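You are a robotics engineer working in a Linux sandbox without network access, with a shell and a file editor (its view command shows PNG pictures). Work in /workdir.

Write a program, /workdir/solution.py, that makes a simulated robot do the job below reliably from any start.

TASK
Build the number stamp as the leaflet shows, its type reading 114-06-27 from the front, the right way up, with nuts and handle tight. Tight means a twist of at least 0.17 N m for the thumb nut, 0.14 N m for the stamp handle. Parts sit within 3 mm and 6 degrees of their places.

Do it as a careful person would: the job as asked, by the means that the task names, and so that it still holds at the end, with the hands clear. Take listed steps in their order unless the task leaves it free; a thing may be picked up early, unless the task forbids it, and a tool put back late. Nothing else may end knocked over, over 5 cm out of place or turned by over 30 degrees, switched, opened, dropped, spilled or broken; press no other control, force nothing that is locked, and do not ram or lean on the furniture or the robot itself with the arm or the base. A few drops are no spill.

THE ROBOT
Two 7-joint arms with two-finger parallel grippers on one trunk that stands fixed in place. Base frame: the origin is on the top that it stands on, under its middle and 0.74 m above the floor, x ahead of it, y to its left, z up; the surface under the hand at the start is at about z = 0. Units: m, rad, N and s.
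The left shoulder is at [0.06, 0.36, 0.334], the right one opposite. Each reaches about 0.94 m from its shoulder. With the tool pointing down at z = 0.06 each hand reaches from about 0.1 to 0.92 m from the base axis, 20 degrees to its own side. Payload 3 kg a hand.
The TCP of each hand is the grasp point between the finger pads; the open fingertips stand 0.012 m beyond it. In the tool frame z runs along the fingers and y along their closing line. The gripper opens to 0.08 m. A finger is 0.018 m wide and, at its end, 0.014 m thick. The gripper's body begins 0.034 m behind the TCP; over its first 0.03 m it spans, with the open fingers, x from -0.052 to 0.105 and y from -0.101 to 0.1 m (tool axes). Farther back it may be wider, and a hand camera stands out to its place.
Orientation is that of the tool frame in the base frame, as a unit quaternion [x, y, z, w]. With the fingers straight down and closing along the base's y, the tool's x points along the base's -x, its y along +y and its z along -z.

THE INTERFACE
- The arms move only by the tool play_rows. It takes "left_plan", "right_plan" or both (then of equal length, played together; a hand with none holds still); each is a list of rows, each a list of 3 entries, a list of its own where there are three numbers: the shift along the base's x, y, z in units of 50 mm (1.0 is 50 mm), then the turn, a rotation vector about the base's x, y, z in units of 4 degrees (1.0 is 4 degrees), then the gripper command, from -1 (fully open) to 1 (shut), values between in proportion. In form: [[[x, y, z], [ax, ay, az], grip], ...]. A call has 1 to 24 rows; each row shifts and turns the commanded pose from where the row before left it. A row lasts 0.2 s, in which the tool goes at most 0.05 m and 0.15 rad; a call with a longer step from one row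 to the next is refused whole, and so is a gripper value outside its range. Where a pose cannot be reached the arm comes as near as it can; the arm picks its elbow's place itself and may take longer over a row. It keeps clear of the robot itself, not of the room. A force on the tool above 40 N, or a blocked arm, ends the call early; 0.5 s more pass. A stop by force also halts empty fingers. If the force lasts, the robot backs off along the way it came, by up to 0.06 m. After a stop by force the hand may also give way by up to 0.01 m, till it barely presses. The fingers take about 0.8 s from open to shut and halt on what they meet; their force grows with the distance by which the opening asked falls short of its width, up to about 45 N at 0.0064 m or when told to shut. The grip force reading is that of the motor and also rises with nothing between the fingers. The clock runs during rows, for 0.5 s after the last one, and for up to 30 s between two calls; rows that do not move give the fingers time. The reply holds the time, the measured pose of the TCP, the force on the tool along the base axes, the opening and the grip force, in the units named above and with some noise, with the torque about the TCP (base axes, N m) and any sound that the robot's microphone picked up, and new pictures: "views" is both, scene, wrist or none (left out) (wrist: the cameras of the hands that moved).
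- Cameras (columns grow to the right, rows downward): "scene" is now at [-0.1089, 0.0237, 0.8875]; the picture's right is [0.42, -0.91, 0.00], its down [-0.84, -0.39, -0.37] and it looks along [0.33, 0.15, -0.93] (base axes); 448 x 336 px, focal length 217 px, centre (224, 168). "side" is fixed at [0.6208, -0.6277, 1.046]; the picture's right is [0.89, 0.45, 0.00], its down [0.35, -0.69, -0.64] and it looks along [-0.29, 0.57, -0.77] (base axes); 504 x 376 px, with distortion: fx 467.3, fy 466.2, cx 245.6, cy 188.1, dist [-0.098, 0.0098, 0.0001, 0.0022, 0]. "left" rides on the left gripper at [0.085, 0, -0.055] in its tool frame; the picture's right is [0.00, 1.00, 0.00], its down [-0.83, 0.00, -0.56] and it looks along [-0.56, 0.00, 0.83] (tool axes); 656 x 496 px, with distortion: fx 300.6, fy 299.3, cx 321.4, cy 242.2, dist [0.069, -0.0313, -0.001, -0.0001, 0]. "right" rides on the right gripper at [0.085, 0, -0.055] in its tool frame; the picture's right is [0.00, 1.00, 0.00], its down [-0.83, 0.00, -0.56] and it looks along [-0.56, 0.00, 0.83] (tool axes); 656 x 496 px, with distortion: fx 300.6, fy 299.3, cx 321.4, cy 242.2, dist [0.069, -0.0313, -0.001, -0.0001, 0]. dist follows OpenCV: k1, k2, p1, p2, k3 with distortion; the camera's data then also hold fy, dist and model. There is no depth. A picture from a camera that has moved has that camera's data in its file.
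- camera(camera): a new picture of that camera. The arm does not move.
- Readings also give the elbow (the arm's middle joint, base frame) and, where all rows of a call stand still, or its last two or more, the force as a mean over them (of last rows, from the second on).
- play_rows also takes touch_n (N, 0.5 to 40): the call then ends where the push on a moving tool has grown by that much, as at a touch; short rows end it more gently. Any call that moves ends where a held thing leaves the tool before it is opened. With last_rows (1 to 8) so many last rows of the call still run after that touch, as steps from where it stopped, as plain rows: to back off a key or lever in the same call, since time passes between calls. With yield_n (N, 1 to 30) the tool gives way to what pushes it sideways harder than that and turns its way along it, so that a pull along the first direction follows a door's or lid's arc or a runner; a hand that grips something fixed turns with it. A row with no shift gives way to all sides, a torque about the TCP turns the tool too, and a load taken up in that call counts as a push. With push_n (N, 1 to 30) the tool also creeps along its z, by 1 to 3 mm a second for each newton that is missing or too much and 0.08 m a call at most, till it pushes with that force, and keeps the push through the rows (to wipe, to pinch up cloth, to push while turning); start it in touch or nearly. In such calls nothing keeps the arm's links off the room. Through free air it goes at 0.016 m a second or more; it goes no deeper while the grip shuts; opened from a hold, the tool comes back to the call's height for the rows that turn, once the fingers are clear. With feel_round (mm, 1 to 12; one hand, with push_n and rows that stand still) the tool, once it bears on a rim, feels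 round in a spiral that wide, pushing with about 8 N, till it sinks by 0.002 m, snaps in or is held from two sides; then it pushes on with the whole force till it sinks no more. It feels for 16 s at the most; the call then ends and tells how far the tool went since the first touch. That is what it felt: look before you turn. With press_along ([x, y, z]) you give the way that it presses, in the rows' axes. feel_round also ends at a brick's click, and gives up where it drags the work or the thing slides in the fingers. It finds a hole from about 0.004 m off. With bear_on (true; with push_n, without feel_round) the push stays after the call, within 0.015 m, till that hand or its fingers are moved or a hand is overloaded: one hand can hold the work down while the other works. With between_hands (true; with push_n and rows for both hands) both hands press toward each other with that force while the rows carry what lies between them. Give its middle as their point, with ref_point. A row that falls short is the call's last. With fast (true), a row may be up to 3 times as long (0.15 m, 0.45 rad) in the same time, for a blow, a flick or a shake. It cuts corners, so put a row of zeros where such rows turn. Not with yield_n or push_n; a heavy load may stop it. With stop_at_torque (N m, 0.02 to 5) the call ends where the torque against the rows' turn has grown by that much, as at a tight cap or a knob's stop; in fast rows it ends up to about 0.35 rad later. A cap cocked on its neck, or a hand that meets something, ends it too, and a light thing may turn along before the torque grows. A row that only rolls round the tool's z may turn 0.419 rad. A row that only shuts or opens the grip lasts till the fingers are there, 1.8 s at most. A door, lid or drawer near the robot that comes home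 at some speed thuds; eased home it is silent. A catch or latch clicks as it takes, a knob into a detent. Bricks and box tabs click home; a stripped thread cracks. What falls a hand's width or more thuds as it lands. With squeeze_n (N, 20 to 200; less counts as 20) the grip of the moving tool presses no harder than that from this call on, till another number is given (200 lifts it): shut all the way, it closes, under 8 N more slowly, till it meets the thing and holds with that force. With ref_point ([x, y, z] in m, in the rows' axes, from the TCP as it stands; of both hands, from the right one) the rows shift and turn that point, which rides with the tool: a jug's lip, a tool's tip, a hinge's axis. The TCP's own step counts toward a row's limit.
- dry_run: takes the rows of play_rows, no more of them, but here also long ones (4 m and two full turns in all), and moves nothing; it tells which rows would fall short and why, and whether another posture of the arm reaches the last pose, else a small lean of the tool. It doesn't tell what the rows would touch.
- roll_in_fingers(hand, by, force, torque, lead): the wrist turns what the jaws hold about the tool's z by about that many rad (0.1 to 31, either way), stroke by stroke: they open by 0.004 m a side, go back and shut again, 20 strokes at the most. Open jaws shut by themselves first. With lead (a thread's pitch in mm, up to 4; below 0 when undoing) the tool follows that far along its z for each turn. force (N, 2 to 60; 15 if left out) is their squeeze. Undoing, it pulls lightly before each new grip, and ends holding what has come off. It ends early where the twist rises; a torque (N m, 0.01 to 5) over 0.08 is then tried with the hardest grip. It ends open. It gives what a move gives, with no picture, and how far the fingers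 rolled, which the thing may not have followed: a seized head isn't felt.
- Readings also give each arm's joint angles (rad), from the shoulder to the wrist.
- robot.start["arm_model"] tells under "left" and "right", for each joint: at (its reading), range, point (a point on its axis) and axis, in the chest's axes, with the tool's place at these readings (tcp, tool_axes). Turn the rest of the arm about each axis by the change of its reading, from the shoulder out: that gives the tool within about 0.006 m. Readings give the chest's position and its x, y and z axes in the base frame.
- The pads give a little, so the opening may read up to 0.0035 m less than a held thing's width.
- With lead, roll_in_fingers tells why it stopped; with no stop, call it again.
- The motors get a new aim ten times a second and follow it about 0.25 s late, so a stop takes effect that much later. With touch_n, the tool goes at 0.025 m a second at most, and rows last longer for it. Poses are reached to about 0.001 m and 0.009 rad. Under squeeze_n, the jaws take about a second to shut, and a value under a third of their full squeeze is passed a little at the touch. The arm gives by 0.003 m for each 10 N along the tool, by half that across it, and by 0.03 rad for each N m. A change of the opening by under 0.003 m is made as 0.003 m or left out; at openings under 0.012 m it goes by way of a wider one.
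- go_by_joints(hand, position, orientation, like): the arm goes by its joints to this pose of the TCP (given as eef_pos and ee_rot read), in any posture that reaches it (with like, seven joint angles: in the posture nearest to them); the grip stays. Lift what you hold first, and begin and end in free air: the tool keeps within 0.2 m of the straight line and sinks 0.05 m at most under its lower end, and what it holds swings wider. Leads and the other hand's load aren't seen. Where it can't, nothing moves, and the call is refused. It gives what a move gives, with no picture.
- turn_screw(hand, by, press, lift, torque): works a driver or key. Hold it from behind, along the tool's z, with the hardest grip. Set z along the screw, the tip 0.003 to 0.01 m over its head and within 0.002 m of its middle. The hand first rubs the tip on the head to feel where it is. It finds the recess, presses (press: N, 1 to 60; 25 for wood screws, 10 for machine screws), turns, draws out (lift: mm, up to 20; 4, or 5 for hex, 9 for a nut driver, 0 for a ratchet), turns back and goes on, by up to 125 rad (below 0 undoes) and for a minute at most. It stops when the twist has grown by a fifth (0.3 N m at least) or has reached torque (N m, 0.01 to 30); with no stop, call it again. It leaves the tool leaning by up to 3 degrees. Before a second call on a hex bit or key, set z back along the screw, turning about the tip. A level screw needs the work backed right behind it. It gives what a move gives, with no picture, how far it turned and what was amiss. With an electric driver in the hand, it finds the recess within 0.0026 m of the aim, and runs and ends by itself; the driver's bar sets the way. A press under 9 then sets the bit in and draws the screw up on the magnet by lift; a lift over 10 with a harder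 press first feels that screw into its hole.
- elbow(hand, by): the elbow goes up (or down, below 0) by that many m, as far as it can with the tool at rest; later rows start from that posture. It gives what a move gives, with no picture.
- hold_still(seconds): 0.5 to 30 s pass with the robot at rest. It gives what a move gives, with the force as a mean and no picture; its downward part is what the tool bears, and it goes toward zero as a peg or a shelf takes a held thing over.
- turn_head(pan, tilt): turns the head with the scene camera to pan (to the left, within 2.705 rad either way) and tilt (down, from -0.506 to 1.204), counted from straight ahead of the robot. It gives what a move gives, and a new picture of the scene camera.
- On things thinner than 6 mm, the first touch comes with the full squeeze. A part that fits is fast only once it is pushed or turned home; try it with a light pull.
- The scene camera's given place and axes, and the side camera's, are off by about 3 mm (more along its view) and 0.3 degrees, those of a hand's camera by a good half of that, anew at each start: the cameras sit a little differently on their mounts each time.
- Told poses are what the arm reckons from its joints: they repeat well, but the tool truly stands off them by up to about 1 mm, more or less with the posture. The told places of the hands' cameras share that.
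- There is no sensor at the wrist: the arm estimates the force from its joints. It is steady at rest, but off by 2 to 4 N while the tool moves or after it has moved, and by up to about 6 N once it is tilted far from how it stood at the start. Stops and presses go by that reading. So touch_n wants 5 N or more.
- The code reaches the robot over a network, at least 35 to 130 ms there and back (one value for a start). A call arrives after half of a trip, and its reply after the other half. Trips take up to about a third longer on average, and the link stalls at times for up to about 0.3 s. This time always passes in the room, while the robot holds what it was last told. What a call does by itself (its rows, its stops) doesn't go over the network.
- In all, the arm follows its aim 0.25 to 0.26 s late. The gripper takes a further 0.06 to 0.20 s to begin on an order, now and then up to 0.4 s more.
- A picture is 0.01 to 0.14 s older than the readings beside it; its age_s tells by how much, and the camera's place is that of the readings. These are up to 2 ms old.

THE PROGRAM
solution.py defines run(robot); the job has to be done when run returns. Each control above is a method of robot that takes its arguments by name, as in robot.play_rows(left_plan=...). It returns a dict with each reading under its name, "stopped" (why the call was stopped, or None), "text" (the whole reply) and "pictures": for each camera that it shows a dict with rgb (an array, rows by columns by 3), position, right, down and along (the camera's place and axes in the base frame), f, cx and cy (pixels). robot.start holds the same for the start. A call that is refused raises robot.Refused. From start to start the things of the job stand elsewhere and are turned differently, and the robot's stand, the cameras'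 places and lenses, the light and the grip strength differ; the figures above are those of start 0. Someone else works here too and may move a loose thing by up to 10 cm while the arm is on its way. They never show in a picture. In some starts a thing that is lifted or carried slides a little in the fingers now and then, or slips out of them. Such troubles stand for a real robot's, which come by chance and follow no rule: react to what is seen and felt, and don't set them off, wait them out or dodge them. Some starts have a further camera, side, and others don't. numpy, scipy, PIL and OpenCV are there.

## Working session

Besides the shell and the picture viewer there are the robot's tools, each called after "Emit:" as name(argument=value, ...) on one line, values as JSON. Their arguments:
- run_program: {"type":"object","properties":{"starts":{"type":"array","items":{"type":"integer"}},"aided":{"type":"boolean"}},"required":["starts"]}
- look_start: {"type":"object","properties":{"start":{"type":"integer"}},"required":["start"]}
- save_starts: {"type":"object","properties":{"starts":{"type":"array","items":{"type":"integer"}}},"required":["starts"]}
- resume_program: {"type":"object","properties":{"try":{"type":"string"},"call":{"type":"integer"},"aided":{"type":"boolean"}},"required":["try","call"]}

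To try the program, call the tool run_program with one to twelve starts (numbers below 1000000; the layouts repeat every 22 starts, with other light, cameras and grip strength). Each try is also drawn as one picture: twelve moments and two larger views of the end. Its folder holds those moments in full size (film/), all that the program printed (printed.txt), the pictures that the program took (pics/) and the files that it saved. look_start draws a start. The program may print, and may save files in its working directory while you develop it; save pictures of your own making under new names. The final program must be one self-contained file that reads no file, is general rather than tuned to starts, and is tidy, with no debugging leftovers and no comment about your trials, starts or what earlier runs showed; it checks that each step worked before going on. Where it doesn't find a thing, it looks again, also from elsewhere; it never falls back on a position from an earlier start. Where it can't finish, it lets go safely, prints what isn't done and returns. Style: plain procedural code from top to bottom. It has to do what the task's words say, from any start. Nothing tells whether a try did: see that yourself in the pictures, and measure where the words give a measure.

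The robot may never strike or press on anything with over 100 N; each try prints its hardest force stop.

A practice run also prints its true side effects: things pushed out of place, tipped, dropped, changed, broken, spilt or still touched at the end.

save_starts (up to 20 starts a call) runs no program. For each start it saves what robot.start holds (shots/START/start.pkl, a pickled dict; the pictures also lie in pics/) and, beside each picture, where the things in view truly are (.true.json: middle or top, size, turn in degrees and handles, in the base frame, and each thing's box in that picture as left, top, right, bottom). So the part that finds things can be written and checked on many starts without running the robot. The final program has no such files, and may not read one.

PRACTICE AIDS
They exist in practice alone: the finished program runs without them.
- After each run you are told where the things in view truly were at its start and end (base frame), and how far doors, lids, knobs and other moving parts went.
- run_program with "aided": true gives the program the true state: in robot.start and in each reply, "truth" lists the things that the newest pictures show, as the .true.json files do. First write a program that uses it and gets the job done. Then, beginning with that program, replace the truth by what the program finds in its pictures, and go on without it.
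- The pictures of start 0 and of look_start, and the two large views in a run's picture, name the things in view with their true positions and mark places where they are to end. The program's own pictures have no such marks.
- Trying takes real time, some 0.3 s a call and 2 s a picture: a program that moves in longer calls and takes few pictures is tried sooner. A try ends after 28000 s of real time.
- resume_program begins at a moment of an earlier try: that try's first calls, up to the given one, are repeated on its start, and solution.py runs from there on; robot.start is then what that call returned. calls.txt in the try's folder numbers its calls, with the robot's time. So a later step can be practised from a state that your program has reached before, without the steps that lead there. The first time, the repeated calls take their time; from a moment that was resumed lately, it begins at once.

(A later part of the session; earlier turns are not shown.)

```bash
cd /workdir/dev; cat p5b_hunt.py
```

```text
# ---------------------------------------------------------------- finding a part that may lie in any way

COLOURS = {  # tints, their spread, the weight of a patch that has them and of one that lacks them
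    "beech": ((0.1, 0.44, -0.13), (0.8, 0.1, 0.12), 1, 0.6), "oak": ((0.0, 0.5, -0.07), (0.7, 0.11, 0.13), 1, 0.6),
    "red": ((-0.4, 1.1, 0.14), (0.9, 0.33, 0.2), 3, 1), "yellow": ((0, 0.47, -0.7), (1, 0.22, 0.3), 1, 0.2),
    "grey": ((0.35, 0.26, 0.16), (0.5, 0.08, 0.08), 1.5, 0.25), "slate": ((-0.4, 0.22, 0.24), (0.35, 0.1, 0.1), 1, 0.2),
    "clear": ((0.14, 0.07, 0.14), (0.25, 0.07, 0.05), 1, 0.1),
}
SIDES = np.array([spin(0, k * np.pi / 2) for k in range(4)] + [spin(1, np.pi / 2), spin(1, -np.pi / 2)])
BEARINGS = np.array([spin(2, 2.4 * k) @ spin(1, np.arccos(1 - (k + 0.5) / 150)) for k in range(300)])
FOOT_PLATES = np.concatenate([place(x, y) @ drums((0, 90, 0, 30)) for hand in OTHER for x, y, _, _ in foot_balls(hand)])
KNURL = np.vstack([line((x, y, 5), (x, y, 14), 2) for x, y in ring(0, 0, 11.3, 24)[:, :2]])
FACE_POINTS, EDGE_POINTS = 56, 32
ROUNDS = (  # the pictures' blur, the poses kept, the poses tried near each of those, and how far from it
    (2.5, 400, 20, 4), (2.5, 200, 20, 3), (2, 120, 30, 2), (1.5, 80, 30, 1.5), (1, 60, 30, 1), (1, 50, 30, 0.6), (1, 50, 1, 0))


def extent(name):
    """A part's middle and its half sizes."""
    points = corners(shape(name)["solids"]).reshape(-1, 3)
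    return (points.max(0) + points.min(0)) / 2, np.ptp(points, axis=0) / 2


@functools.cache
def aspects(name):
    """What a part shows toward each bearing: points on its faces, on its edges and just along those; colours; area."""
    middle, half = extent(name)
    hues = np.concatenate([[k] * len(solids) for k, solids in enumerate(shape(name)["paint"].values())])
    scatter = np.random.default_rng(0).uniform(-1, 1, (2500, 3)) * [1, 1, 0] * norm(half)
    found = []
    for bearing in BEARINGS:
        eye, aims = middle + 250 * bearing[:3, 2], middle + carry(bearing, scatter)
        shares = entries(eye[None], aims, shape(name)["screens"])
        hits = np.flatnonzero(shares.min(0) < np.inf)
        picked = np.resize(hits, FACE_POINTS)
        faces = eye + shares.min(0)[picked, None] * (aims[picked] - eye)
        edges = edges_facing(name, eye)
        if name == "nut":
            edges = np.vstack([edges, KNURL[KNURL[:, :2] @ bearing[:2, 2] > 6.5]])
        edges = edges[np.linspace(0, len(edges) - 1, EDGE_POINTS).astype(int)]
        points = np.vstack([faces, edges[:, :3], edges[:, :3] + edges[:, 3:]]) - middle
        found.append((points, hues[shares.argmin(0)[picked]], len(hits)))
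    points, hues, areas = map(np.array, zip(*found))
    return points, hues, areas / areas.mean()


def aspect(name, poses, ways):
    """What a part shows, with its middle at each of these poses, toward a direction in the base's axes."""
    points, hues, areas = aspects(kind(name))
    k = ((ways[..., None, :] @ poses[:, :3, :3])[:, 0] @ BEARINGS[:, :3, 2].T).argmax(1)
    return points[k] @ np.swapaxes(poses[:, :3, :3], 1, 2) + poses[:, None, :3, 3], hues[k], areas[k]


def alike(view, colour):
    tint, spread = COLOURS[colour][:2]
    return np.exp(-0.5 * (((tints(view) - tint) / spread) ** 2).sum(-1))


def shadow(view, solids):
    """A mask of the pixels in which these boxes show, with a margin."""
    mask = np.zeros(view["free"].shape, np.uint8)
    for points in corners(solids):
        pixels = project(view, np.linspace(points, points[:, None], 5).reshape(-1, 3))
        if pixels.max() > -9000:
            cv2.fillConvexPoly(mask, cv2.convexHull(np.int32(np.rint(pixels[pixels.max(1) > -9000]))), 1)
    return cv2.dilate(mask, np.ones((7, 7), np.uint8))


def evidence(name, view):
    """Pictures of what speaks for each of a part's colours beyond the things known, and of how the edges run."""
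    known = shadow(view, FOOT_PLATES)
    for other, P in state["places"].items():
        if other == "leaflet" or kind(other) == "type":
            known = np.maximum(known, shadow(view, P @ shape(other)["solids"]))
            continue
        for colour, solids in shape(other)["paint"].items():
            known = np.maximum(known, shadow(view, P @ solids) * alike(view, colour) ** 0.25)
    maps = []
    for colour in shape(name)["paint"]:
        match, (gain, loss) = alike(view, colour), COLOURS[colour][2:]
        maps.append(gain * match * (1 - known) - loss * (1 - match) ** 3)
    dx, dy = (cv2.Sobel(2 * np.sqrt(view["image"] + 10), -1, *order) for order in ((1, 0), (0, 1)))
    run = ((dy - 1j * dx) ** 2).sum(2)
    run /= np.abs(run) + 12
    return np.float32(np.stack([*maps, run.real, run.imag], 2) * view["free"][..., None])


def height_map(region):
    """Gives the function that tells how high the known things reach at points within a region."""
    corner = np.array(region[2::-2]) - 150
    top = np.zeros((int(region[1] - region[0]) + 300, int(region[3] - region[2]) + 300), np.uint8)
    solids = np.concatenate([boxes()] + [P @ shape(other)["solids"] for other, P in state["places"].items()])
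    for points in sorted(corners(solids), key=lambda points: points[:, 2].max()):
        cv2.fillConvexPoly(top, cv2.convexHull(np.int32(np.rint(points[:, 1::-1] - corner))), min(points[:, 2].max(), 250))
    return lambda points: sample(top, points[..., 1::-1] - corner, cv2.INTER_NEAREST)


def agreement(name, views, maps, poses, top):
    """How well each pose of a part's middle agrees with the views' colours and edges, and rests on something."""
    under = aspect(name, poses, np.array([0.0, 0, -1]))[0][:, :-EDGE_POINTS]
    total = -0.08 * (np.clip(-under[..., 2].min(1) - 0.5, 0, 20) + np.clip((under[..., 2] - top(under)).min(1) - 1.5, 0, 5))
    if name == "cover":
        total -= 0.15 * np.clip(top(under) - under[..., 2] - 3, 0, 8).mean(1) + 0.5 * np.maximum(0.85 - poses[:, 2, 2], 0)
    for view, picture in zip(views, maps):
        points, hues, areas = aspect(name, poses, view["eye"][:3, 3] - poses[:, :3, 3])
        pixels, onward = np.split(project(view, points), [-EDGE_POINTS], 1)
        bare = (points[..., 2] + 2.5 > top(points))[:, :-EDGE_POINTS, None]
        faces, edges = np.split(sample(picture, pixels, cv2.INTER_NEAREST) * bare, [FACE_POINTS], 1)
        run = ((onward - pixels[:, FACE_POINTS:]) @ [1, 1j]) ** 2
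        along = (edges[..., -2] * run.real + edges[..., -1] * run.imag) / (np.abs(run) + 0.05)
        total += (np.take_along_axis(faces, hues[..., None], 2).mean((1, 2)) * areas ** 0.5 + 2 * along.mean(1)) / len(views)
    return total


def proposals(name, views, maps, top, region, chance, count=16000):
    """Poses of a part's middle, turned by chance, that put one of its colours where the views show it."""
    spots = np.stack(np.mgrid[region[0]:region[1]:3, region[2]:region[3]:3, 3:40:7], 3)
    spots = spots.reshape(len(spots), -1, 3).astype(float)
    spots[..., 2] += top(spots)
    votes, seen = 0, 1
    for view, picture in zip(views, maps):
        pixels = project(view, spots)
        votes, seen = votes + np.sqrt(np.maximum(sample(picture, pixels)[..., :-2], 0)), seen + is_free(view, pixels)
    odds = (votes / seen[..., None]).ravel() ** 6 + 1e-12
    spot, hue = np.divmod(chance.choice(len(odds), count, p=odds / odds.sum()), votes.shape[-1])
    poses = spin(2, chance.uniform(0, 2 * np.pi, count)) @ SIDES[chance.integers(0, {"cover": 1, "frame": 4}.get(name, 6), count)]
    poses[::3] = poses[::3] @ nudge(chance.normal(0, 0.5, (len(poses[::3]), 6)))
    points, hues, _ = aspect(name, poses, np.array([0.0, 0, 1]))
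    anchors = points[np.arange(count), ((hues == hue[:, None]) + chance.uniform(0, 1, hues.shape)).argmax(1)]
    poses[:, :3, 3] += spots.reshape(-1, 3)[spot] - anchors
    return poses


def hunt(name, views, region):
    """The poses within a region, in any attitude, that agree best with the views: the best first, with their scores."""
    chance, (middle, half), top = np.random.default_rng(0), extent(name), height_map(region)
    sharp = [evidence(name, view) for view in views]
    poses = proposals(name, views, [cv2.GaussianBlur(picture, (0, 0), 2) for picture in sharp], top, region, chance)[:, None]
    for blur, keep, brood, spread in ROUNDS:
        weights = np.float32([1] * len(shape(name)["paint"]) + [blur ** 0.7] * 2)
        maps = [cv2.GaussianBlur(picture, (0, 0), blur) * weights for picture in sharp]
        scores = agreement(name, views, maps, poses.reshape(-1, 4, 4), top).reshape(len(poses), -1)
        order = np.argsort(-scores.max(1))[:5 * keep]
        poses, scores = poses[order, scores[order].argmax(1)], scores[order].max(1)
        crowd = np.tril(norm(poses[:, None, :3, 3] - poses[:, :3, 3], axis=2) < 15, -1).sum(1)
        poses, scores = poses[crowd < keep / 3][:keep], scores[crowd < keep / 3][:keep]
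        steps = chance.normal(0, spread, (len(poses), brood, 6)) * np.linspace(0, 1, brood)[:, None] ** 0.5
        poses = poses[:, None] @ nudge(steps * np.r_[np.maximum(half / 30, 1), 1.5 / np.sqrt(half @ half - half ** 2)])
    found, fellows = [], [carry(T, middle) for other, T in state["places"].items() if other != name and kind(other) == kind(name)]
    for score, P in zip(scores, poses[:, 0]):
        if (all((np.abs(carry(inv(T), P[:3, 3]) - middle) > np.maximum(1.6 * half, 24)).any() for _, T in found)
                and all(norm(P[:3, 3] - fellow) > 8 for fellow in fellows)):
            found.append((float(score), P @ place(*-middle)))
    return found


def polish(name, views, T):
    """Refines a pose in all directions. A part that is nearly level, or nearly on the bench, is taken to be so."""
    middle, half = extent(name)
    play = np.r_[2, 2, 2, 2 / np.sqrt(half @ half - half ** 2)]
    rolls, slides = spin(0, np.linspace(-0.4, 0.4, 5)), [place(x) for x in range(-24, 25, 4)]
    for steps, wide in [(rolls, (0, 5, 5, 0.1, 0, 0)), (slides, (0,) * 6)] * 2 * (name in LONG):
        T, _ = max((fit(name, views, P @ place(z=-7), wide, play, P) for P in T @ place(z=7) @ steps), key=lambda found: found[1])
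        T = tab_in_front(views, T) if name == "frame" else T
    T, _ = fit(name, views, T, (0,) * 6, play, T @ place(*middle))
    excess = (lean_of(T) + np.pi / 4) % (np.pi / 2) - np.pi / 4
    if abs(excess) < 0.25 and (kind(name) == "nut" or norm(T[2, :2] * half[:2]) < 2.2):
        axis = np.cross(T[:3, 2] + 1e-9, [0, 0, 1])
        T = T @ place(*middle) @ nudge(np.r_[0, 0, 0, excess * axis @ T[:3, :3] / norm(axis)]) @ place(*-middle)
    gap = lowest(T @ shape(name)["screens"])
    return fit(name, views, raised(T, -gap * (gap < 3)), (0,) * 6, (2, 2, 0, 0, 0, play[3:].min()), place(*carry(T, middle)))
```

```bash
cd /workdir/dev; cat p8_hand.py
```

```text
# ---------------------------------------------------------------- handling parts

IN_JIG = place(z=17)
LIKE_PLACES = {"frame": (0, -PITCH, PITCH), "cover": range(-28, 29, 4)}  # shifts along a part at which most of its edges fit too


def shows(name, view, T, met):
    """Whether a view bears out that a part is at a fitted pose: by its edges, and by its label or colour."""
    if is_fallen(name, T) or name == "cover":
        return met > 0.45
    if kind(name) == "type":
        return met > 0.5 and read_label([view], T)[1] > 0.55
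    z, _, _, (x0, x1, y0, y1) = LOOKS[kind(name)][:4]
    x, y = np.meshgrid(np.linspace(x0, x1, 12), np.linspace(y0, y1, 6))
    colour = likeness([view], carry(T, np.stack([x, y, 0 * x + z], 2)), name).mean()
    trace("colour", name, float(colour))
    return met > (0.45 if colour > 0.08 else 0.62)


def shift_to_fit(name, view, T, reach):
    """Fits a part that may have been shifted by up to reach and turned a little, but not lifted or tipped."""
    turn = 0 if kind(name) in SCREWED and not is_fallen(name, T) else 0.006 * reach
    return fit(name, [view], T, (reach, reach, 0, 0, 0, turn), (3, 3, 0, 0, 0, turn))


def sight(name, hand):
    """Looks at a part that is thought to be at its known place. Tells whether it is."""
    view = look(hand)
    T, met = shift_to_fit(name, view, state["places"][name], 7)
    if name in LONG:
        along = [shift_to_fit(name, view, T @ place(x), 2) for x in LIKE_PLACES[name]]
        T, met = max(along, key=lambda found: found[1] + 0.3 * (name == "frame") * tab_shows([view], found[0]))
    if not shows(name, view, T, met):
        trace("not sighted", name, float(met), view["n"])
        state["misses"].append(middle_of(name, T))
        lose(name)
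        return False
    if kind(name) == "type" and not is_fallen(name, T):
        sign, _, T = read_label([view], T)
        if sign != state["signs"][name] and name in state["taken"]:
            lose(name)
            name = f"type {len(POCKETS) + len(state['signs'])}"
            state["taken"].add(name)
        state["signs"][name] = sign
    note(name, T)
    return True


def refit_held(hand, view, upright=True):
    """Corrects where the held part sits in the fingers. One that was taken upright is also tried as sunk or swung."""
    name, in_hand = state["held"][hand]
    tool, long = view["tool"], name in LONG
    pads = place(*tool[:3, 3], np.arctan2(-tool[0, 1], tool[1, 1]))
    turn, sway = 0.01 * (kind(name) not in SCREWED), 0.03 * (name == "handle")
    T, met = fit(name, [view], tool @ in_hand, (0,) * 6, (0.3 * long, 1, 1, turn, turn, turn), pads)
    if upright and met < 0.7:
        slid, slid_met = fit(name, [view], tool @ in_hand, (6 * long, 0, 7, 4 * sway, 0.2, 0), (2 * long, 1, 2, 0.01 + sway, 0.05, turn), pads)
        slid_met > met + 0.1 and trace("slid?", float(met), float(slid_met), (inv(tool) @ slid)[:3, 3] - in_hand[:3, 3], np.degrees(lean_of(slid)))
        if slid_met > met + 0.2:
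            T = slid
    state["held"][hand], view["held"][name] = (name, inv(tool) @ T), T
    held_truth(hand, view, met)


def come_over(hand, way):
    """Takes the arm to the handiest of the postures from which it can come down in a way that was planned."""
    return travel(hand, way["Q"][np.argmin(way["costs"] + detour(way["Q"], joints(hand)))])


def let_go(hand, jaws):
    name, in_hand = state["held"].pop(hand)
    note(name, tool_pose(hand) @ in_hand)
    set_jaws(hand, jaws)
    rise(hand)


def take(name, plan):
    """Grips a part as planned. Tells whether it is in the hand, or None where the plan is not to blame."""
    hand, G, planned, sign = plan["hand"], plan["G"], state["places"][name], state["signs"].get(name)
    set_jaws(hand, plan["take"]["jaws"])
    if not travel(hand, plan["q"]):
        return False
    if not sight(name, hand):
        return False
    if name not in state["places"] or state["signs"].get(name) != sign:
        return None
    T = state["places"][name]
    shift, turn = difference(planned, T)
    if norm(shift) > 8 or norm(turn) > 0.15:
        return None
    if not in_reach(hand, rows_to(hand, as_gripped(name, T, plan["width"]) @ G, 8)):
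        trace("out of reach")
        return False
    glide(hand, place(*18 * plan["take"]["out"]) @ as_gripped(name, T, plan["width"]) @ G, 8)
    closer, met = shift_to_fit(name, look(hand), T, 2)
    T = as_gripped(name, closer if met > 0.45 else T, plan["width"])
    if glide(hand, place(*3 * plan["take"]["out"]) @ T @ G, 8, touch_n=8):
        glide(hand, T @ G, 2, touch_n=6)
    shift, turn = difference(T @ G, tool_pose(hand))
    trace("at grasp", shift, np.degrees(turn))
    if norm(shift) > 3.5 or norm(turn) > 0.06:
        return False
    set_jaws(hand, 0)
    stand(hand, 3)
    if abs(opening(hand) - plan["width"]) > 3.5:
        trace("bad grip", opening(hand))
        set_jaws(hand, plan["take"]["jaws"])
        state["misses"].append(middle_of(name, T))
        lose(name)
        return False
    turn = 0 if kind(name) in SCREWED else 0.02
    T, _ = fit(name, [look(hand)], T, (0,) * 6, (1.5, 1.5, 0, 0, 0, turn))
    in_hand = inv(tool_pose(hand)) @ T
    state["held"][hand] = name, in_hand
    state["taken"].add(name)
    state["misses"].clear()
    del state["places"][name]
    return True


def refit_host(host, view):
    """Corrects the pose of the jig, or of the frame as far as the jig gives it room, and of what is built on it."""
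    T, met = fit(host, [view], state["places"][host], (3, 3, 0, 0, 0, 0.01), (2, 2, 0.3 * (host == "frame"), 0, 0, 0.01))
    if met > 0.4 and (host == "jig" or norm(difference(state["places"]["jig"] @ IN_JIG, T)[0]) < 3.5):
        state["places"][host] = T
        state["places"].update({name: T @ seat for name, seat in state["built"].items()})


def line_up(hand, host, seat, height):
    """Looks at the held part and its host and moves it to a height over its seat. Gives the tool's pose at the seat, or None."""
    view = look(hand)
    refit_held(hand, view)
    name, in_hand = state["held"][hand]
    if name != "frame":
        refit_host(host, view)
    aim = state["places"][host] @ seat @ inv(in_hand)
    if kind(name) in SCREWED and lean_of(view["held"][name]) > 0.06:
        return None
    return aim if in_reach(hand, rows_to(hand, aim, 6)) and glide(hand, raised(aim, height), 6) else None


def sink(hand, aim, entry):
    """Lowers the tool to a pose from the height at which its load enters. Tells whether it got there; else it goes back up."""
    if entry < 5 or glide(hand, raised(aim, 3), 1, touch_n=7):
        glide(hand, raised(aim, -2.5 if entry < 5 else -5), 1, touch_n=7)
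    tell("down", hand); trace("err", difference(aim, tool_pose(hand))[0], np.degrees(difference(aim, tool_pose(hand))[1]))
    short = tool_pose(hand)[2, 3] - aim[2, 3]
    if short > 2.5:
        glide(hand, raised(tool_pose(hand), entry + 2 - short), 4)
    return short <= 2.5


def insert(hand, host, seat, entry):
    """Puts the held part onto a seat, given in its host's axes. Where it catches on a rim, it is tried a little to each side."""
    offsets = sorted(itertools.product(range(-2, 3), repeat=2), key=lambda offset: np.hypot(offset[0], 1.5 * offset[1]))
    for count, twist in [(1, 0), (11, 0)] + [(21, 0.005), (21, -0.005)] * (state["held"][hand][0] in LONG):
        for height in (entry + 7, entry + 2):
            aim = line_up(hand, host, seat, height) if hand in state["held"] else None
            if aim is None:
                trace("can't line up")
                return False
        goal = state["places"][host] @ seat
        for x, y in offsets[:count]:
            probe = goal @ place(x, y, 0, twist) @ inv(goal) @ aim
            if x or y or twist:
                trace("probe", x, y, twist)
                glide(hand, raised(probe, entry + 2), 2)
            if sink(hand, probe, entry) or hand not in state["held"]:
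                return hand in state["held"]
    return False


def bring(plan, host, seat, entry):
    """Lifts the gripped part and takes it to its seat. Tells whether it is there, and still in the hand."""
    hand = plan["hand"]
    rise(hand)
    return hand in state["held"] and come_over(hand, plan["put"]) and insert(hand, host, seat, entry)


def set_down(hand, plan):
    """Puts the held part on the bench: where a relay was planned, else on any bare place that the hand can get to."""
    name, in_hand = state["held"][hand]
    fallen = is_fallen(name, plan["start"])
    attitude = plan["start"] if fallen else spin(2, yaw_of(tool_pose(hand) @ in_hand))
    goals = [laid(name, spot, spin(2, turn) @ attitude) for spot in free_spots(name) for turn in (0, 0.8, -0.8, 1.6, -1.6)]
    for goal in [plan["goal"]] * ("direct" not in plan) + goals:
        way = access(name, hand, goal, plan["G"], plan["width"], (0, 3, 6, 11, 16))
        if way["cost"] < np.inf and box_gap(goal @ shape(name)["solids"], obstacles()) > 5 and come_over(hand, way):
            refit_held(hand, look(hand), not fallen)
            aim = raised(goal, way["drop"]) @ inv(state["held"][hand][1])
            if in_reach(hand, rows_to(hand, aim, 8)):
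                if glide(hand, raised(aim, 14), 8):
                    glide(hand, raised(aim, -2), 2, touch_n=6)
                if hand in state["held"]:
                    let_go(hand, way["jaws"])
                    note(name, place(*state["places"][name][:2, 3], 0, yaw_of(goal)))
                    if fallen:
                        lose(name)
        if hand not in state["held"]:
            return
    abandon(hand)


def abandon(hand):
    """Lowers the held part where it is till it touches, and lets go of it."""
    name, T = state["held"][hand][0], tool_pose(hand)
    glide(hand, raised(T, -lowest(T @ tool_solids(hand))), 5, touch_n=6)
    if hand in state["held"]:
        let_go(hand, opening(hand) + 12)
        lose(name)


def drag(hand, plan):
    """Leads the held frame along the bench as planned."""
    offset = place(*difference(plan["path"][0] @ plan["G"], tool_pose(hand))[0])
    for goal in offset @ plan["path"][1:] @ plan["G"]:
        if not (hand in state["held"] and in_reach(hand, rows_to(hand, goal, 7)) and glide(hand, goal, 7)):
            break
    if hand in state["held"]:
        let_go(hand, plan["put"]["jaws"])
        if lean_of(plan["path"][0]) > 0.05:
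            lose("frame")


def hand_over(giver, plan):
    """Passes the overturned cover to the other hand, which lays it on the bench the right way up."""
    taker = OTHER[giver]
    rise(giver)
    if giver in state["held"]:
        refit_held(giver, look(giver), False)
    meeting = giver in state["held"] and plan_meeting(giver)
    if not meeting:
        return
    G, tools, ways = meeting
    set_jaws(taker, 50)
    for hand in (giver, taker):
        arrived = come_over(hand, ways[hand])
        state["parked"][hand] = None
        if not arrived:
            break
    if arrived and glide(giver, tools[giver], 15) and glide(taker, tools[taker], 8, touch_n=10):
        set_jaws(taker, 0)
        stand(taker, 3)
        if giver in state["held"] and abs(opening(taker) - plan["width"]) < 3.5:
            state["held"][taker] = state["held"].pop(giver)[0], inv(G)
    empty = giver if taker in state["held"] else taker
    set_jaws(empty, 50)
    glide(empty, tool_pose(empty) @ place(z=-120 * arrived), 15)
    state["parked"] = dict.fromkeys(OTHER, False)
    if taker in state["held"]:
        set_down(taker, {**plan, "G": G, "start": np.eye(4), "goal": raised(plan["goal"] @ OVERTURNED, -9)})


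def shove(name):
    """Presses shut fingers onto a part that can't be gripped where it lies, and slides it toward the open."""
    T, solids = state["places"][name], obstacles(name)
    shifts = np.array([[spin(2, way) @ place(gone) @ spin(2, -way) for gone in (0, 10, 25, 40, 55)] for way in np.radians(ROUND)])
    path = shifts[box_gap((shifts @ T)[:, :, None] @ shape(name)["screens"], solids).sum(1).argmax()]
    middle = middle_of(name, T)
    top = middle + [0, 0, 50 - 50 * entries(middle[None] + [0, 0, 50], middle * [1, 1, 0], T @ shape(name)["screens"]).min()]
    for hand, yaw in itertools.product(sorted(OTHER, key=lambda h: top[1] * MIRROR[h]), np.radians(range(0, 360, 30))):
        tool = place(*top, yaw) @ DOWN @ place(z=-FINGERTIP)
        Q, costs = postures_along(hand, [raised(tool, 70), tool, path[-1] @ tool], solids)
        if len(Q) and box_gap((path @ tool)[:, None] @ np.concatenate([BODY, finger_boxes(0)]), solids).min() > 0.5:
            set_jaws(hand, 0)
            if come_over(hand, {"Q": Q, "costs": costs}):
                glide(hand, raised(tool, 10), 10, touch_n=6)
                if not glide(hand, raised(tool, -6), 2, touch_n=6):
                    glide(hand, path[-1] @ tool_pose(hand), 4, push_n=7)
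                    tell("shoved", hand)
                rise(hand)
                return


def is_seated(name, hand, goal):
    """Looks whether a part sits at its goal, a type with its sign the right way up, and notes its pose."""
    view = look(hand)
    if kind(name) == "type":
        sign, match, T = read_label([view], goal, 3)
        seated = sign == state["signs"][name] and match > 0.55 and np.allclose(T, goal)
        trace("seated", name, seated, sign, float(match))
    else:
        T, met = fit(name, [view], goal, (2, 2, 0, 0, 0, 0), (2, 2, 2, 0.02, 0.02, 0.03))
        shift, turn = difference(goal, T)
        seated = shows(name, view, T, met) and np.abs(shift).max() < (3.5 if name == "cover" else 2.4) and norm(turn) < 0.07
        trace("seated", name, seated, shift, np.degrees(turn), float(met))
    note(name, place(*T[:2, 3], goal[2, 3], yaw_of(T)))
    if not seated:
        lose(name)
    return seated


def plan_step(name, goals, barred, plumb):
    """A part's next move: straight to one of its goals where that is handy, else to a better place on the bench.

    A nut or handle that is on its stud may have taken the thread, so it is only gripped anew and never lifted.
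    """
    T = state["places"][name]
    if plumb and norm(middle_of(name, T) - middle_of(name, goals[0])) < 9 and lean_of(T) < 0.5:
        note(name, raised(goals[0], T[2, 3] - goals[0][2, 3]))
        plan = plan_move(name, state["places"][name], goals[:1], barred, plumb=True)
        return plan and {**plan, "direct": True, "on stud": True}
    if is_fallen(name, T) and name == "cover":
        return plan_move(name, T, [raised(spot @ OVERTURNED, 9) for spot in free_spots(name)], barred)
    if is_fallen(name, T) and name == "frame":
        return plan_roll(T, barred)
    if is_fallen(name, T):
        spots = free_spots(name)[:5]
        return plan_tipping(name, T, barred, spots) or plan_turning(name, T, barred, spots)
    plan = None if name == "cover" and abs(T[2, 1]) > 0.05 else plan_move(name, T, goals, barred, 5.5, plumb=plumb)
    if plan:
        return {**plan, "direct": True}
    plans = [plan_relay(name, T, goals, barred, plumb)]
    if name == "frame" and not (plans[0] and plans[0]["cost"] < 4):
        plans.append(plan_drag(T, goals, barred))
    return min(filter(None, plans), key=lambda plan: plan["cost"], default=None)


def deliver(name, host, seats, entry, finish, plumb=False):
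    """Brings a part to one of its seats on a host, by way of the bench where need be, and finishes it there."""
    barred, sign, stuck = [], state["signs"].get(name), 0
    for _ in range(24):
        if name not in state["places"] and not locate(name) or state["signs"].get(name) != sign:
            return False
        plan = plan_step(name, [state["places"][host] @ seat for seat in seats], barred, plumb)
        T = state["places"][name]
        if not plan:
            trace("no plan", name, T[:3].ravel())
            stuck += 1
            if stuck == 6:
                return False
            if stuck > 1 and name in state["taken"] and middle_of(name, T)[2] < 30:
                shove(name)
            lose(name)
            barred.clear()
            continue
        hand, seat, direct = plan["hand"], inv(state["places"][host]) @ plan["goal"], "direct" in plan
        trace("=====", name, sign, "direct" if direct else "drag" if "path" in plan else "relay %.0f->%.0f" % (np.degrees(lean_of(T)), np.degrees(lean_of(plan["goal"]))), hand, plan["cost"], plan["G"][:3].ravel(), plan["take"]["jaws"], plan["put"]["jaws"], T[:3, 3])
        if direct and name in LONG and come_over(hand, plan["put"]):
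            refit_host(host, look(hand))
        taken = take(name, plan)
        if taken is False:
            barred.append((hand, as_gripped(name, T, plan["width"]) @ plan["G"]))
        elif taken and "path" in plan:
            drag(hand, plan)
        elif taken and name == "cover" and is_fallen(name, T):
            hand_over(hand, plan)
        elif taken and direct:
            fitted = "on stud" in plan or bring(plan, host, seat, entry)
            if fitted and finish(name, plan, state["places"][host] @ seat):
                if host == "frame":
                    state["built"][name] = seat
                    note(name, state["places"][host] @ seat)
                return True
            if hand in state["held"] or fitted and plumb:
                barred.append((hand, plan["goal"] @ plan["G"]))
        rise(hand)
        if hand in state["held"]:
            set_down(hand, plan)
    return False


def leave(name, plan, goal):
    let_go(plan["hand"], plan["put"]["jaws"])
    return is_seated(name, plan["hand"], goal)
```

```bash
cd /workdir/dev; cat p9_job.py; ls ../runs/059_start215 | head; cat ../runs/059_start215/printed.txt
```

```text
# ---------------------------------------------------------------- the job

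TEXT = "114-06-27"
TWIST = {"nut": 0.2, "handle": 0.17}  # N m, a little over the 0.17 and 0.14 that count as tight
THREAD = 5.5  # how far a nut or the handle goes down its stud at the most, at 1 mm a turn
TRAVEL = {"nut": 54, "handle": 31}  # how far the jaws turn each, which is farther than its thread goes
FREE_RUN = 20  # from this angle on, the handle may come home within a long stroke
LONG_STROKE, HALF_TURN, SHORT_STROKE = 12, 8, 3  # rows


def roll(hand, way, count=LONG_STROKE):
    """Rolls the upright tool about its axis, clockwise for way 1, by these rows if the wrist has room. Gives the angle."""
    row = [[0, 0, 0], list(way * tool_pose(hand)[:3, 2] * np.degrees(ROLL_STEP) / 4), state["grip"][hand]]
    rows = [row] * min(count, stroke_rows(hand, joints(hand), way, obstacles())[0])
    while rows and not in_reach(hand, rows):
        rows = rows[:-2]
    return ROLL_STEP * len(rows) if rows and not call("play_rows", **{hand + "_plan": rows})["stopped"] else 0.0


def roll_across(hand):
    """Rolls the open jaws back, or on for want of room, so that they close across the frame during a short stroke."""
    spare = (yaw_of(state["places"]["frame"]) - yaw_of(tool_pose(hand)) - 0.3) % np.pi - 0.1
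    back = SHORT_STROKE + int(spare / ROLL_STEP)
    room_back, room_on = (stroke_rows(hand, joints(hand), way, obstacles())[0] for way in (-1, 1))
    if back > room_back and HALF_TURN - back + SHORT_STROKE <= room_on:
        back -= HALF_TURN
    roll(hand, -np.sign(back), abs(back))


def regrip(plan, home, height):
    """Centres the open, upright jaws on a part that is this far above its home and shuts them. Tells whether they meet it."""
    hand = plan["hand"]
    glide(hand, place(*carry(home, [0, 0, plan["G"][2, 3] + height]), yaw_of(tool_pose(hand) @ DOWN)) @ DOWN, 4, touch_n=12)
    set_jaws(hand, 0)
    return abs(opening(hand) - plan["width"]) < 3.5


def run_down(name, plan, home, turned, angle):
    """Turns a part on till the jaws have gone an angle in all. Gives whether the wrist feels it tight, and how far they went.

    Jaws that slip on the round handle would tip the stamp, unless they close across the frame and their strokes are short.
    """
    hand = plan["hand"]
    for count in range(60):
        short = name == "handle" and (turned > FREE_RUN or "on stud" in plan)
        set_jaws(hand, plan["width"] + 8)
        if short:
            roll_across(hand)
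        else:
            roll(hand, -1)
        if not regrip(plan, home, max(0.5, THREAD - 1 - turned / 6)):
            return False, turned
        if turned > angle:
            break
        stroke = roll(hand, 1, SHORT_STROKE if short else LONG_STROKE)
        short and trace("short stroke", stroke, np.degrees((yaw_of(tool_pose(hand)) - yaw_of(state["places"]["frame"]) + np.pi / 2) % np.pi - np.pi / 2), force(hand), state["reading"][hand + "_moment"][2])
        turned += stroke
        if count > 1 and stroke < 0.7:
            trace("no roll room")
            return False, turned
    stopped = call("roll_in_fingers", hand=hand, by=3, force=60, torque=TWIST[kind(name)], lead=1.0)["stopped"]
    st("checked %s" % stopped, hand, name, home)
    return "torque asked for" in (stopped or ""), turned


def screw_home(name, plan, goal):
    """Screws a part that is held on its stud down. Tells whether it is tight and lies on what it clamps."""
    hand, home, turned, angle = plan["hand"], raised(goal, -THREAD), 0.0, TRAVEL[kind(name)]
    del state["held"][hand]
    note(name, home)
    st("contact", hand, name, home)
    if "on stud" not in plan:
        roll(hand, -1)
        turned = roll(hand, 1)
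    for _ in range(4):
        tight, turned = run_down(name, plan, home, turned, angle)
        set_jaws(hand, plan["put"]["jaws"])
        rise(hand)
        view = look(hand)
        T, met = fit(name, [view], raised(home, 3), (0, 0, 5, 0, 0, 0), (0.5, 0.5, 2, 0, 0, 0))
        gap = T[2, 3] - home[2, 3]
        trace("screwed", name, tight, float(gap), float(met), shows(name, view, T, met))
        if tight and gap < 3:
            return True
        if not regrip(plan, home, 2):
            break
        angle = max(angle, turned + 6 + 7 * max(gap, 0))
    set_jaws(hand, plan["put"]["jaws"])
    lose(name)
    return False


def fill(slot):
    """Puts one of the loose type that bear the right sign into a slot of the frame. Tells whether it did."""
    names = [name for name, sign in state["signs"].items() if sign == TEXT[slot] and name not in state["built"]]
    names.sort(key=lambda name: name not in state["places"])
    return any(deliver(name, "frame", [place(PITCH * (slot - 4), 0, -2)], 17, leave) for name in names)


def set_type():
    """Fills the slots from the left, and comes back to those that stay empty. Gives the ones that still are."""
    empty = range(len(TEXT))
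    for again in range(3):
        if again and empty:
            read_rack(close_views(state["places"]["rack"][:3, 3]))
        empty = [slot for slot in empty if not fill(slot)]
    return empty


def round_seats(x, z):
    return [place(x, 0, z, yaw) for yaw in np.radians(ROUND)]


def build():
    """Does the leaflet's steps in their order. Gives what is left undone, or None."""
    clear_the_way()
    missing = survey()
    checkpoint("survey")
    if missing:
        return f"nothing is built, as the {missing} can't be found"
    if not deliver("frame", "jig", [IN_JIG], 7, leave):
        return "the frame is not in the jig, and nothing is built on it"
    checkpoint("frame")
    empty = set_type()
    if empty:
        return f"the type {' '.join(TEXT[slot] for slot in empty)}, the cover, the nuts and the handle are not fitted"
    checkpoint("type")
    if not deliver("cover", "frame", [place(z=34), place(z=34, yaw=np.pi)], 13, leave):
        return "the cover, the nuts and the handle are not fitted"
    checkpoint("cover")
    for name, x in (("nut 1", -STUD), ("nut 2", STUD)):
        if not deliver(name, "frame", round_seats(x, 45), 3, screw_home, plumb=True):
            return "the nuts are not both tight, and the handle is not fitted"
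    checkpoint("nuts")
    if not deliver("handle", "frame", round_seats(0, 47.5), 3, screw_home, plumb=True):
        return "the handle is not tight"
    return None


def run(robot):
    state.update(robot=robot, reading=robot.start, places={}, missing={}, misses=[], held={}, signs={}, built={},
                 taken=set(), calibrated=set(), grip=dict.fromkeys(OTHER, -1.0), parked=dict.fromkeys(OTHER),
                 mount=dict.fromkeys(OTHER, np.eye(4)))
    begin(robot)
    try:
        undone = build()
    except robot.Refused as why:
        undone = f"the stamp is unfinished, as the robot refused a move: {why}"
    trace("RESULT", undone)
    print(f"Not done: {undone}." if undone else f"The stamp is built and reads {TEXT}.")
    for hand in list(state["held"]):
        abandon(hand)
    for hand in OTHER:
        if not state["parked"][hand]:
            park(hand)
calls.txt
film
film.png
pics
printed.txt
solution.py
Not done: the nuts are not both tight, and the handle is not fitted.
```

```bash
cd /workdir/dev; cat p2_motion.py
```

```text
# ---------------------------------------------------------------- moving

ROLL_STEP = 0.4  # how far the tool rolls about its axis in a row
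LOOSE_TOP = 50.0  # whatever lies on the bench is lower than this
ROOM = boxes((670, 900, -1200, 1200, -100, 1200), (-300, 900, 800, 1200, 0, 290), (-300, 900, -1200, -800, 0, 290))
UNSEEN_LEAFLET = boxes((360, 720, -700, 700, 0, 272))


def call(name, **arguments):
    """Calls the robot and keeps its reply. A part that has left the fingers is noted as missing there, and counts as a stop."""
    reading = state["reading"] = dict(getattr(state["robot"], name)(**arguments))
    for hand, (part, in_hand) in list(state["held"].items()):
        if opening(hand) < 2 or "held thing" in (reading["stopped"] or ""):
            trace("LOST", part, opening(hand), tool_pose(hand)[:3, 3])
            state["missing"][part] = tool_pose(hand) @ in_hand
            del state["held"][hand]
            reading["stopped"] = reading["stopped"] or "lost"
    return reading


def tool_pose(hand):
    T = place(*1000 * np.array(state["reading"][hand + "_eef_pos"]))
    T[:3, :3] = Rotation.from_quat(state["reading"][hand + "_ee_rot"]).as_matrix()
    return T


def joints(hand):
    return np.array(state["reading"][hand + "_joint angles"], float)


def opening(hand):
    return 1000 * state["reading"][hand + "_opening"]


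def rows_to(hand, goal, pace):
    shift, turn = difference(tool_pose(hand), goal)
    count = int(max(1, np.ceil(norm(shift) / pace), np.ceil(norm(turn) / 0.12)))
    return [[list(shift / count / 50), list(np.degrees(turn) / count / 4), state["grip"][hand]]] * count


def glide(hand, goal, pace=20.0, **options):
    """Moves the tool straight to a pose, by pace mm a row. Tells whether nothing stopped it."""
    rows = rows_to(hand, goal, pace)
    for first in range(0, len(rows), 24):
        if call("play_rows", **{hand + "_plan": rows[first:first + 24]}, **options)["stopped"]:
            return False
    return True


def in_reach(hand, rows):
    return "fall short" not in state["robot"].dry_run(**{hand + "_plan": rows[:24]})["text"]


def stand(hand, count, **options):
    return call("play_rows", **{hand + "_plan": [[[0, 0, 0], [0, 0, 0], state["grip"][hand]]] * count}, **options)


def set_jaws(hand, width, **options):
    state["grip"][hand] = float(np.clip(1 - width / 40, -1, 1))
    stand(hand, 2, **options)


def obstacles(*left_out):
    solids = [ROOM] if "leaflet" in state["places"] else [ROOM, UNSEEN_LEAFLET]
    solids += [T @ shape(name)["solids"] for name, T in state["places"].items() if name not in left_out]
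    return np.concatenate(solids)


def tool_solids(hand):
    solids = [BODY, finger_boxes(opening(hand))]
    if hand in state["held"]:
        name, in_hand = state["held"][hand]
        solids.append(in_hand @ shape(name)["solids"])
    return np.concatenate(solids)


def roomy_postures(hand, T, solids):
    """The postures at a pose that keep their distances, and what each costs."""
    Q = postures(hand, T)
    elbow = link_poses(hand, Q)[:, 3]
    cramped = np.maximum(0.45 - np.minimum(Q - JOINT_MIN, JOINT_MAX - Q), 0)
    cost = (np.abs(elbow[:, 2, 1]) + 5 * (cramped ** 2).sum(1) + 0.1 * np.abs(Q[:, 2])
            + 0.5 * np.maximum(np.abs(Q[:, 4]) - 1.6, 0) + (650 - elbow[:, 2, 3]) / 400)
    order = np.argsort(cost)[:90:2]
    Q, cost = Q[order], cost[order]
    room = arm_room(hand, Q, solids) if len(Q) else cost
    return Q[room > -8], (cost + 0.03 * np.maximum(25 - room, 0) + 0.15 * np.maximum(6 - room, 0))[room > -8]


def postures_along(hand, poses, solids):
    """The roomy postures at the first pose from which the arm can go on through the others, with their costs."""
    Q, cost = roomy_postures(hand, poses[0], solids)
    if len(Q) and len(poses) > 1:
        onward, onward_cost = postures_along(hand, poses[1:], solids)
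        apart = np.abs(Q[:, None] - onward).max(2)
        cost = (cost + np.where(apart < 0.7, onward_cost + apart, np.inf).min(1, initial=np.inf)) / 2
    return Q[cost < np.inf], cost[cost < np.inf]


def stroke_rows(hand, Q, way, solids):
    """From each posture, by how many rows the tool can roll about its axis while all joints share the motion."""
    path = [np.atleast_2d(Q)]
    for _ in range(12):
        links = link_poses(hand, path[-1])
        axes = np.where(np.arange(7)[:, None] % 2, links[..., :3, 1], MIRROR[hand] * links[..., :3, 2])
        motions = np.concatenate([axes, np.cross(axes, links[:, 6:, :3, 3] - links[..., :3, 3]) / 1000], 2)
        path.append(path[-1] + way * ROLL_STEP * (links[:, 6:, :3, 2] @ np.linalg.pinv(motions)[:, :3])[:, 0])
    path = np.array(path)
    spare = np.minimum(path - JOINT_MIN, JOINT_MAX - path)
    room = arm_room(hand, path.reshape(-1, 7), solids).reshape(len(path), -1)
    free = (spare > np.minimum([0.17] * 6 + [0.3], spare[0] - 0.002)).all(2) & (room > np.minimum(-8, room[0] - 1))
    return np.cumprod(free[1:], 0).sum(0)


def detour(Q, q):
    """What it costs to go from one posture to another."""
    return ((Q - q) ** 2) @ [0.06, 0.06, 0.06, 0.06, 0.1, 0.1, 0.01]


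def clearances(hand, Q, solids):
    """For each posture, what is spare over the bench, beside the boxes, from the robot, for the arm and in a long part's tilt."""
    tools, carried = link_poses(hand, Q)[:, 6], tool_solids(hand)
    moving = tools[:, None] @ carried
    robot = np.vstack([MAST, arm_balls(OTHER[hand], joints(OTHER[hand])), arm_balls(hand, PARKED)[[2, 3, -2, -1]]])
    robot_seen = np.einsum("nij,kj->nki", inv(tools)[:, :3], np.c_[robot[:, :3], np.ones(len(robot))])
    name, in_hand = state["held"].get(hand, (None, np.eye(4)))
    return np.array([lowest(moving) - LOOSE_TOP - 8, box_gap(moving, solids) - 15,
                     (point_gap(robot_seen, carried) - robot[:, 3]).min(1) - 15,
                     arm_room(hand, Q, solids, joints(OTHER[hand])),
                     ((tools @ in_hand)[:, 2, 2] - 0.93) * 200 * (name in ("frame", "cover"))])


def leg_is_free(hand, q0, q1, solids):
    """Whether the straight way through joint space keeps as clear of everything as its ends do."""
    Q = np.linspace(q0, q1, 4 + int(np.abs(q1 - q0).max() / 0.04))
    points = link_poses(hand, Q)[:, 6, :3, 3]
    if norm(points - np.linspace(points[0], points[-1], len(Q)), axis=1).max() > 170:
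        return False
    if points[:, 2].min() < min(points[0, 2], points[-1, 2]) - 35:
        return False
    return all(room.min() >= min(0, room[0] - 3, room[-1] - 3) for room in clearances(hand, Q, solids))


def waypoints(hand, start, goal, solids):
    """Postures through which a route might lead: above its ends, in the open and scattered between."""
    found = [[swing, -0.3, 0, 2.25, 0, 1.19, start[6] + share * (goal[6] - start[6])]
             for swing, share in itertools.product((-0.5, 0.2, 0.8), (0, 0.5, 1))]
    for q in (start, goal):
        T = link_poses(hand, q)[0, 6]
        for shift in ((0, 0, 40), (0, 0, 100), (0, 0, 180), (60, 0, 60), (80, 0, 150), (-60, 0, 150)):
            Q = postures(hand, place(*shift) @ T)
            found += list(Q[np.argsort(norm(Q - q, axis=1))[:1]])
    T = link_poses(hand, start)[0, 6]
    shift, turn = difference(T, link_poses(hand, goal)[0, 6])
    for share, way_round in itertools.product((0.25, 0.5, 0.75), (turn, turn - 2 * np.pi * turn / (norm(turn) + 1e-9))):
        Q = postures(hand, place(*T[:3, 3] + share * shift) @ nudge(np.r_[0, 0, 20, share * way_round]) @ place(*-T[:3, 3]) @ T)
        found += list(Q[np.argsort(norm(Q - start - share * (goal - start), axis=1))[:1]])
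    chance = np.random.default_rng(0)
    scattered = start + chance.uniform(0, 1, (400, 1)) * (goal - start) + chance.normal(0, 0.3, (400, 7))
    scattered = np.clip(scattered, JOINT_MIN + 0.1, JOINT_MAX - 0.1)
    Q = np.vstack([found, scattered[link_poses(hand, scattered)[:, 6, 2, 3] > 130]])
    return Q[clearances(hand, Q, solids).min(0) > -4][:70]


def free_route(hand, goal, barred):
    """The shortest chain of free legs to a posture, leaving out the legs that are barred, or None."""
    start, solids = joints(hand), obstacles()
    if not barred and leg_is_free(hand, start, goal, solids):
        return [goal]
    nodes = np.vstack([start, goal, waypoints(hand, start, goal, solids)])
    heights = link_poses(hand, nodes)[:, 6, 2, 3] / 1000
    lengths = np.abs(nodes[:, None] - nodes).max(2) + 0.5 + heights + heights[:, None]
    for a, b in barred:
        lengths[np.ix_(norm(nodes - a, axis=1) < 0.15, norm(nodes - b, axis=1) < 0.15)] = np.inf
    free = set()
    for _ in range(400):
        before, route = dijkstra(lengths, indices=0, return_predecessors=True)[1], [1]
        if before[1] < 0:
            break
        while route[0]:
            route.insert(0, before[route[0]])
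        for leg in zip(route, route[1:]):
            if leg not in free and not leg_is_free(hand, *nodes[list(leg)], solids):
                lengths[leg] = np.inf
                break
            free.add(leg)
        else:
            return nodes[route[1:]]
    return None


def swing(hand, q, halvings=4):
    """Goes one leg by the joints. What the robot refuses is gone in halves, and a short rest by rows."""
    T = link_poses(hand, q)[0, 6]
    try:
        return not call("go_by_joints", hand=hand, position=list(T[:3, 3] / 1000), like=list(q),
                        orientation=list(Rotation.from_matrix(T[:3, :3]).as_quat()))["stopped"]
    except state["robot"].Refused:
        trace("refused", hand, joints(hand).round(2), q.round(2), tool_pose(hand)[:3, 3].round(), T[:3, 3].round())
        if np.abs(q - joints(hand)).max() > 0.5:
            return halvings > 0 and swing(hand, (joints(hand) + q) / 2, halvings - 1) and swing(hand, q, halvings - 1)
    return in_reach(hand, rows_to(hand, T, 20)) and glide(hand, T) and np.abs(q - joints(hand)).max() < 0.5


def travel(hand, goal):
    """Takes the arm to these joint angles round all that is known. Tells whether it got there."""
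    if goal is not PARKED and state["parked"][OTHER[hand]] is False:
        park(OTHER[hand])
    state["parked"][hand] = False
    barred = []
    for _ in range(3):
        route = free_route(hand, goal, barred)
        if route is None:
            trace("no route", hand, joints(hand).round(2), goal.round(2))
            return False
        for q in route:
            if not swing(hand, q):
                barred.append((joints(hand), q))
                break
        else:
            return True
        if state["reading"]["stopped"]:
            break
    return False


def go_to(hand, T):
    Q, cost = roomy_postures(hand, T, obstacles())
    if not len(Q) or box_gap(T @ tool_solids(hand), obstacles()) < 15:
        return False
    return travel(hand, Q[np.argmin(cost + detour(Q, joints(hand)) / 2)])


def rise(hand, height=LOOSE_TOP + 14):
    """Lifts the tool straight up till it and what it holds are above this height and clear of all else."""
    T = tool_pose(hand)
    lifts = np.arange(0.0, 130, 5)
    moving = np.array([raised(T, lift) for lift in lifts])[:, None] @ tool_solids(hand)
    clear = (lowest(moving) >= height) & (box_gap(moving, obstacles()) >= 12)
    if not clear[0]:
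        glide(hand, raised(T, lifts[clear.argmax()] if clear.any() else 80), 15.0)


def park(hand):
    rise(hand)
    state["parked"][hand] = travel(hand, PARKED)
```

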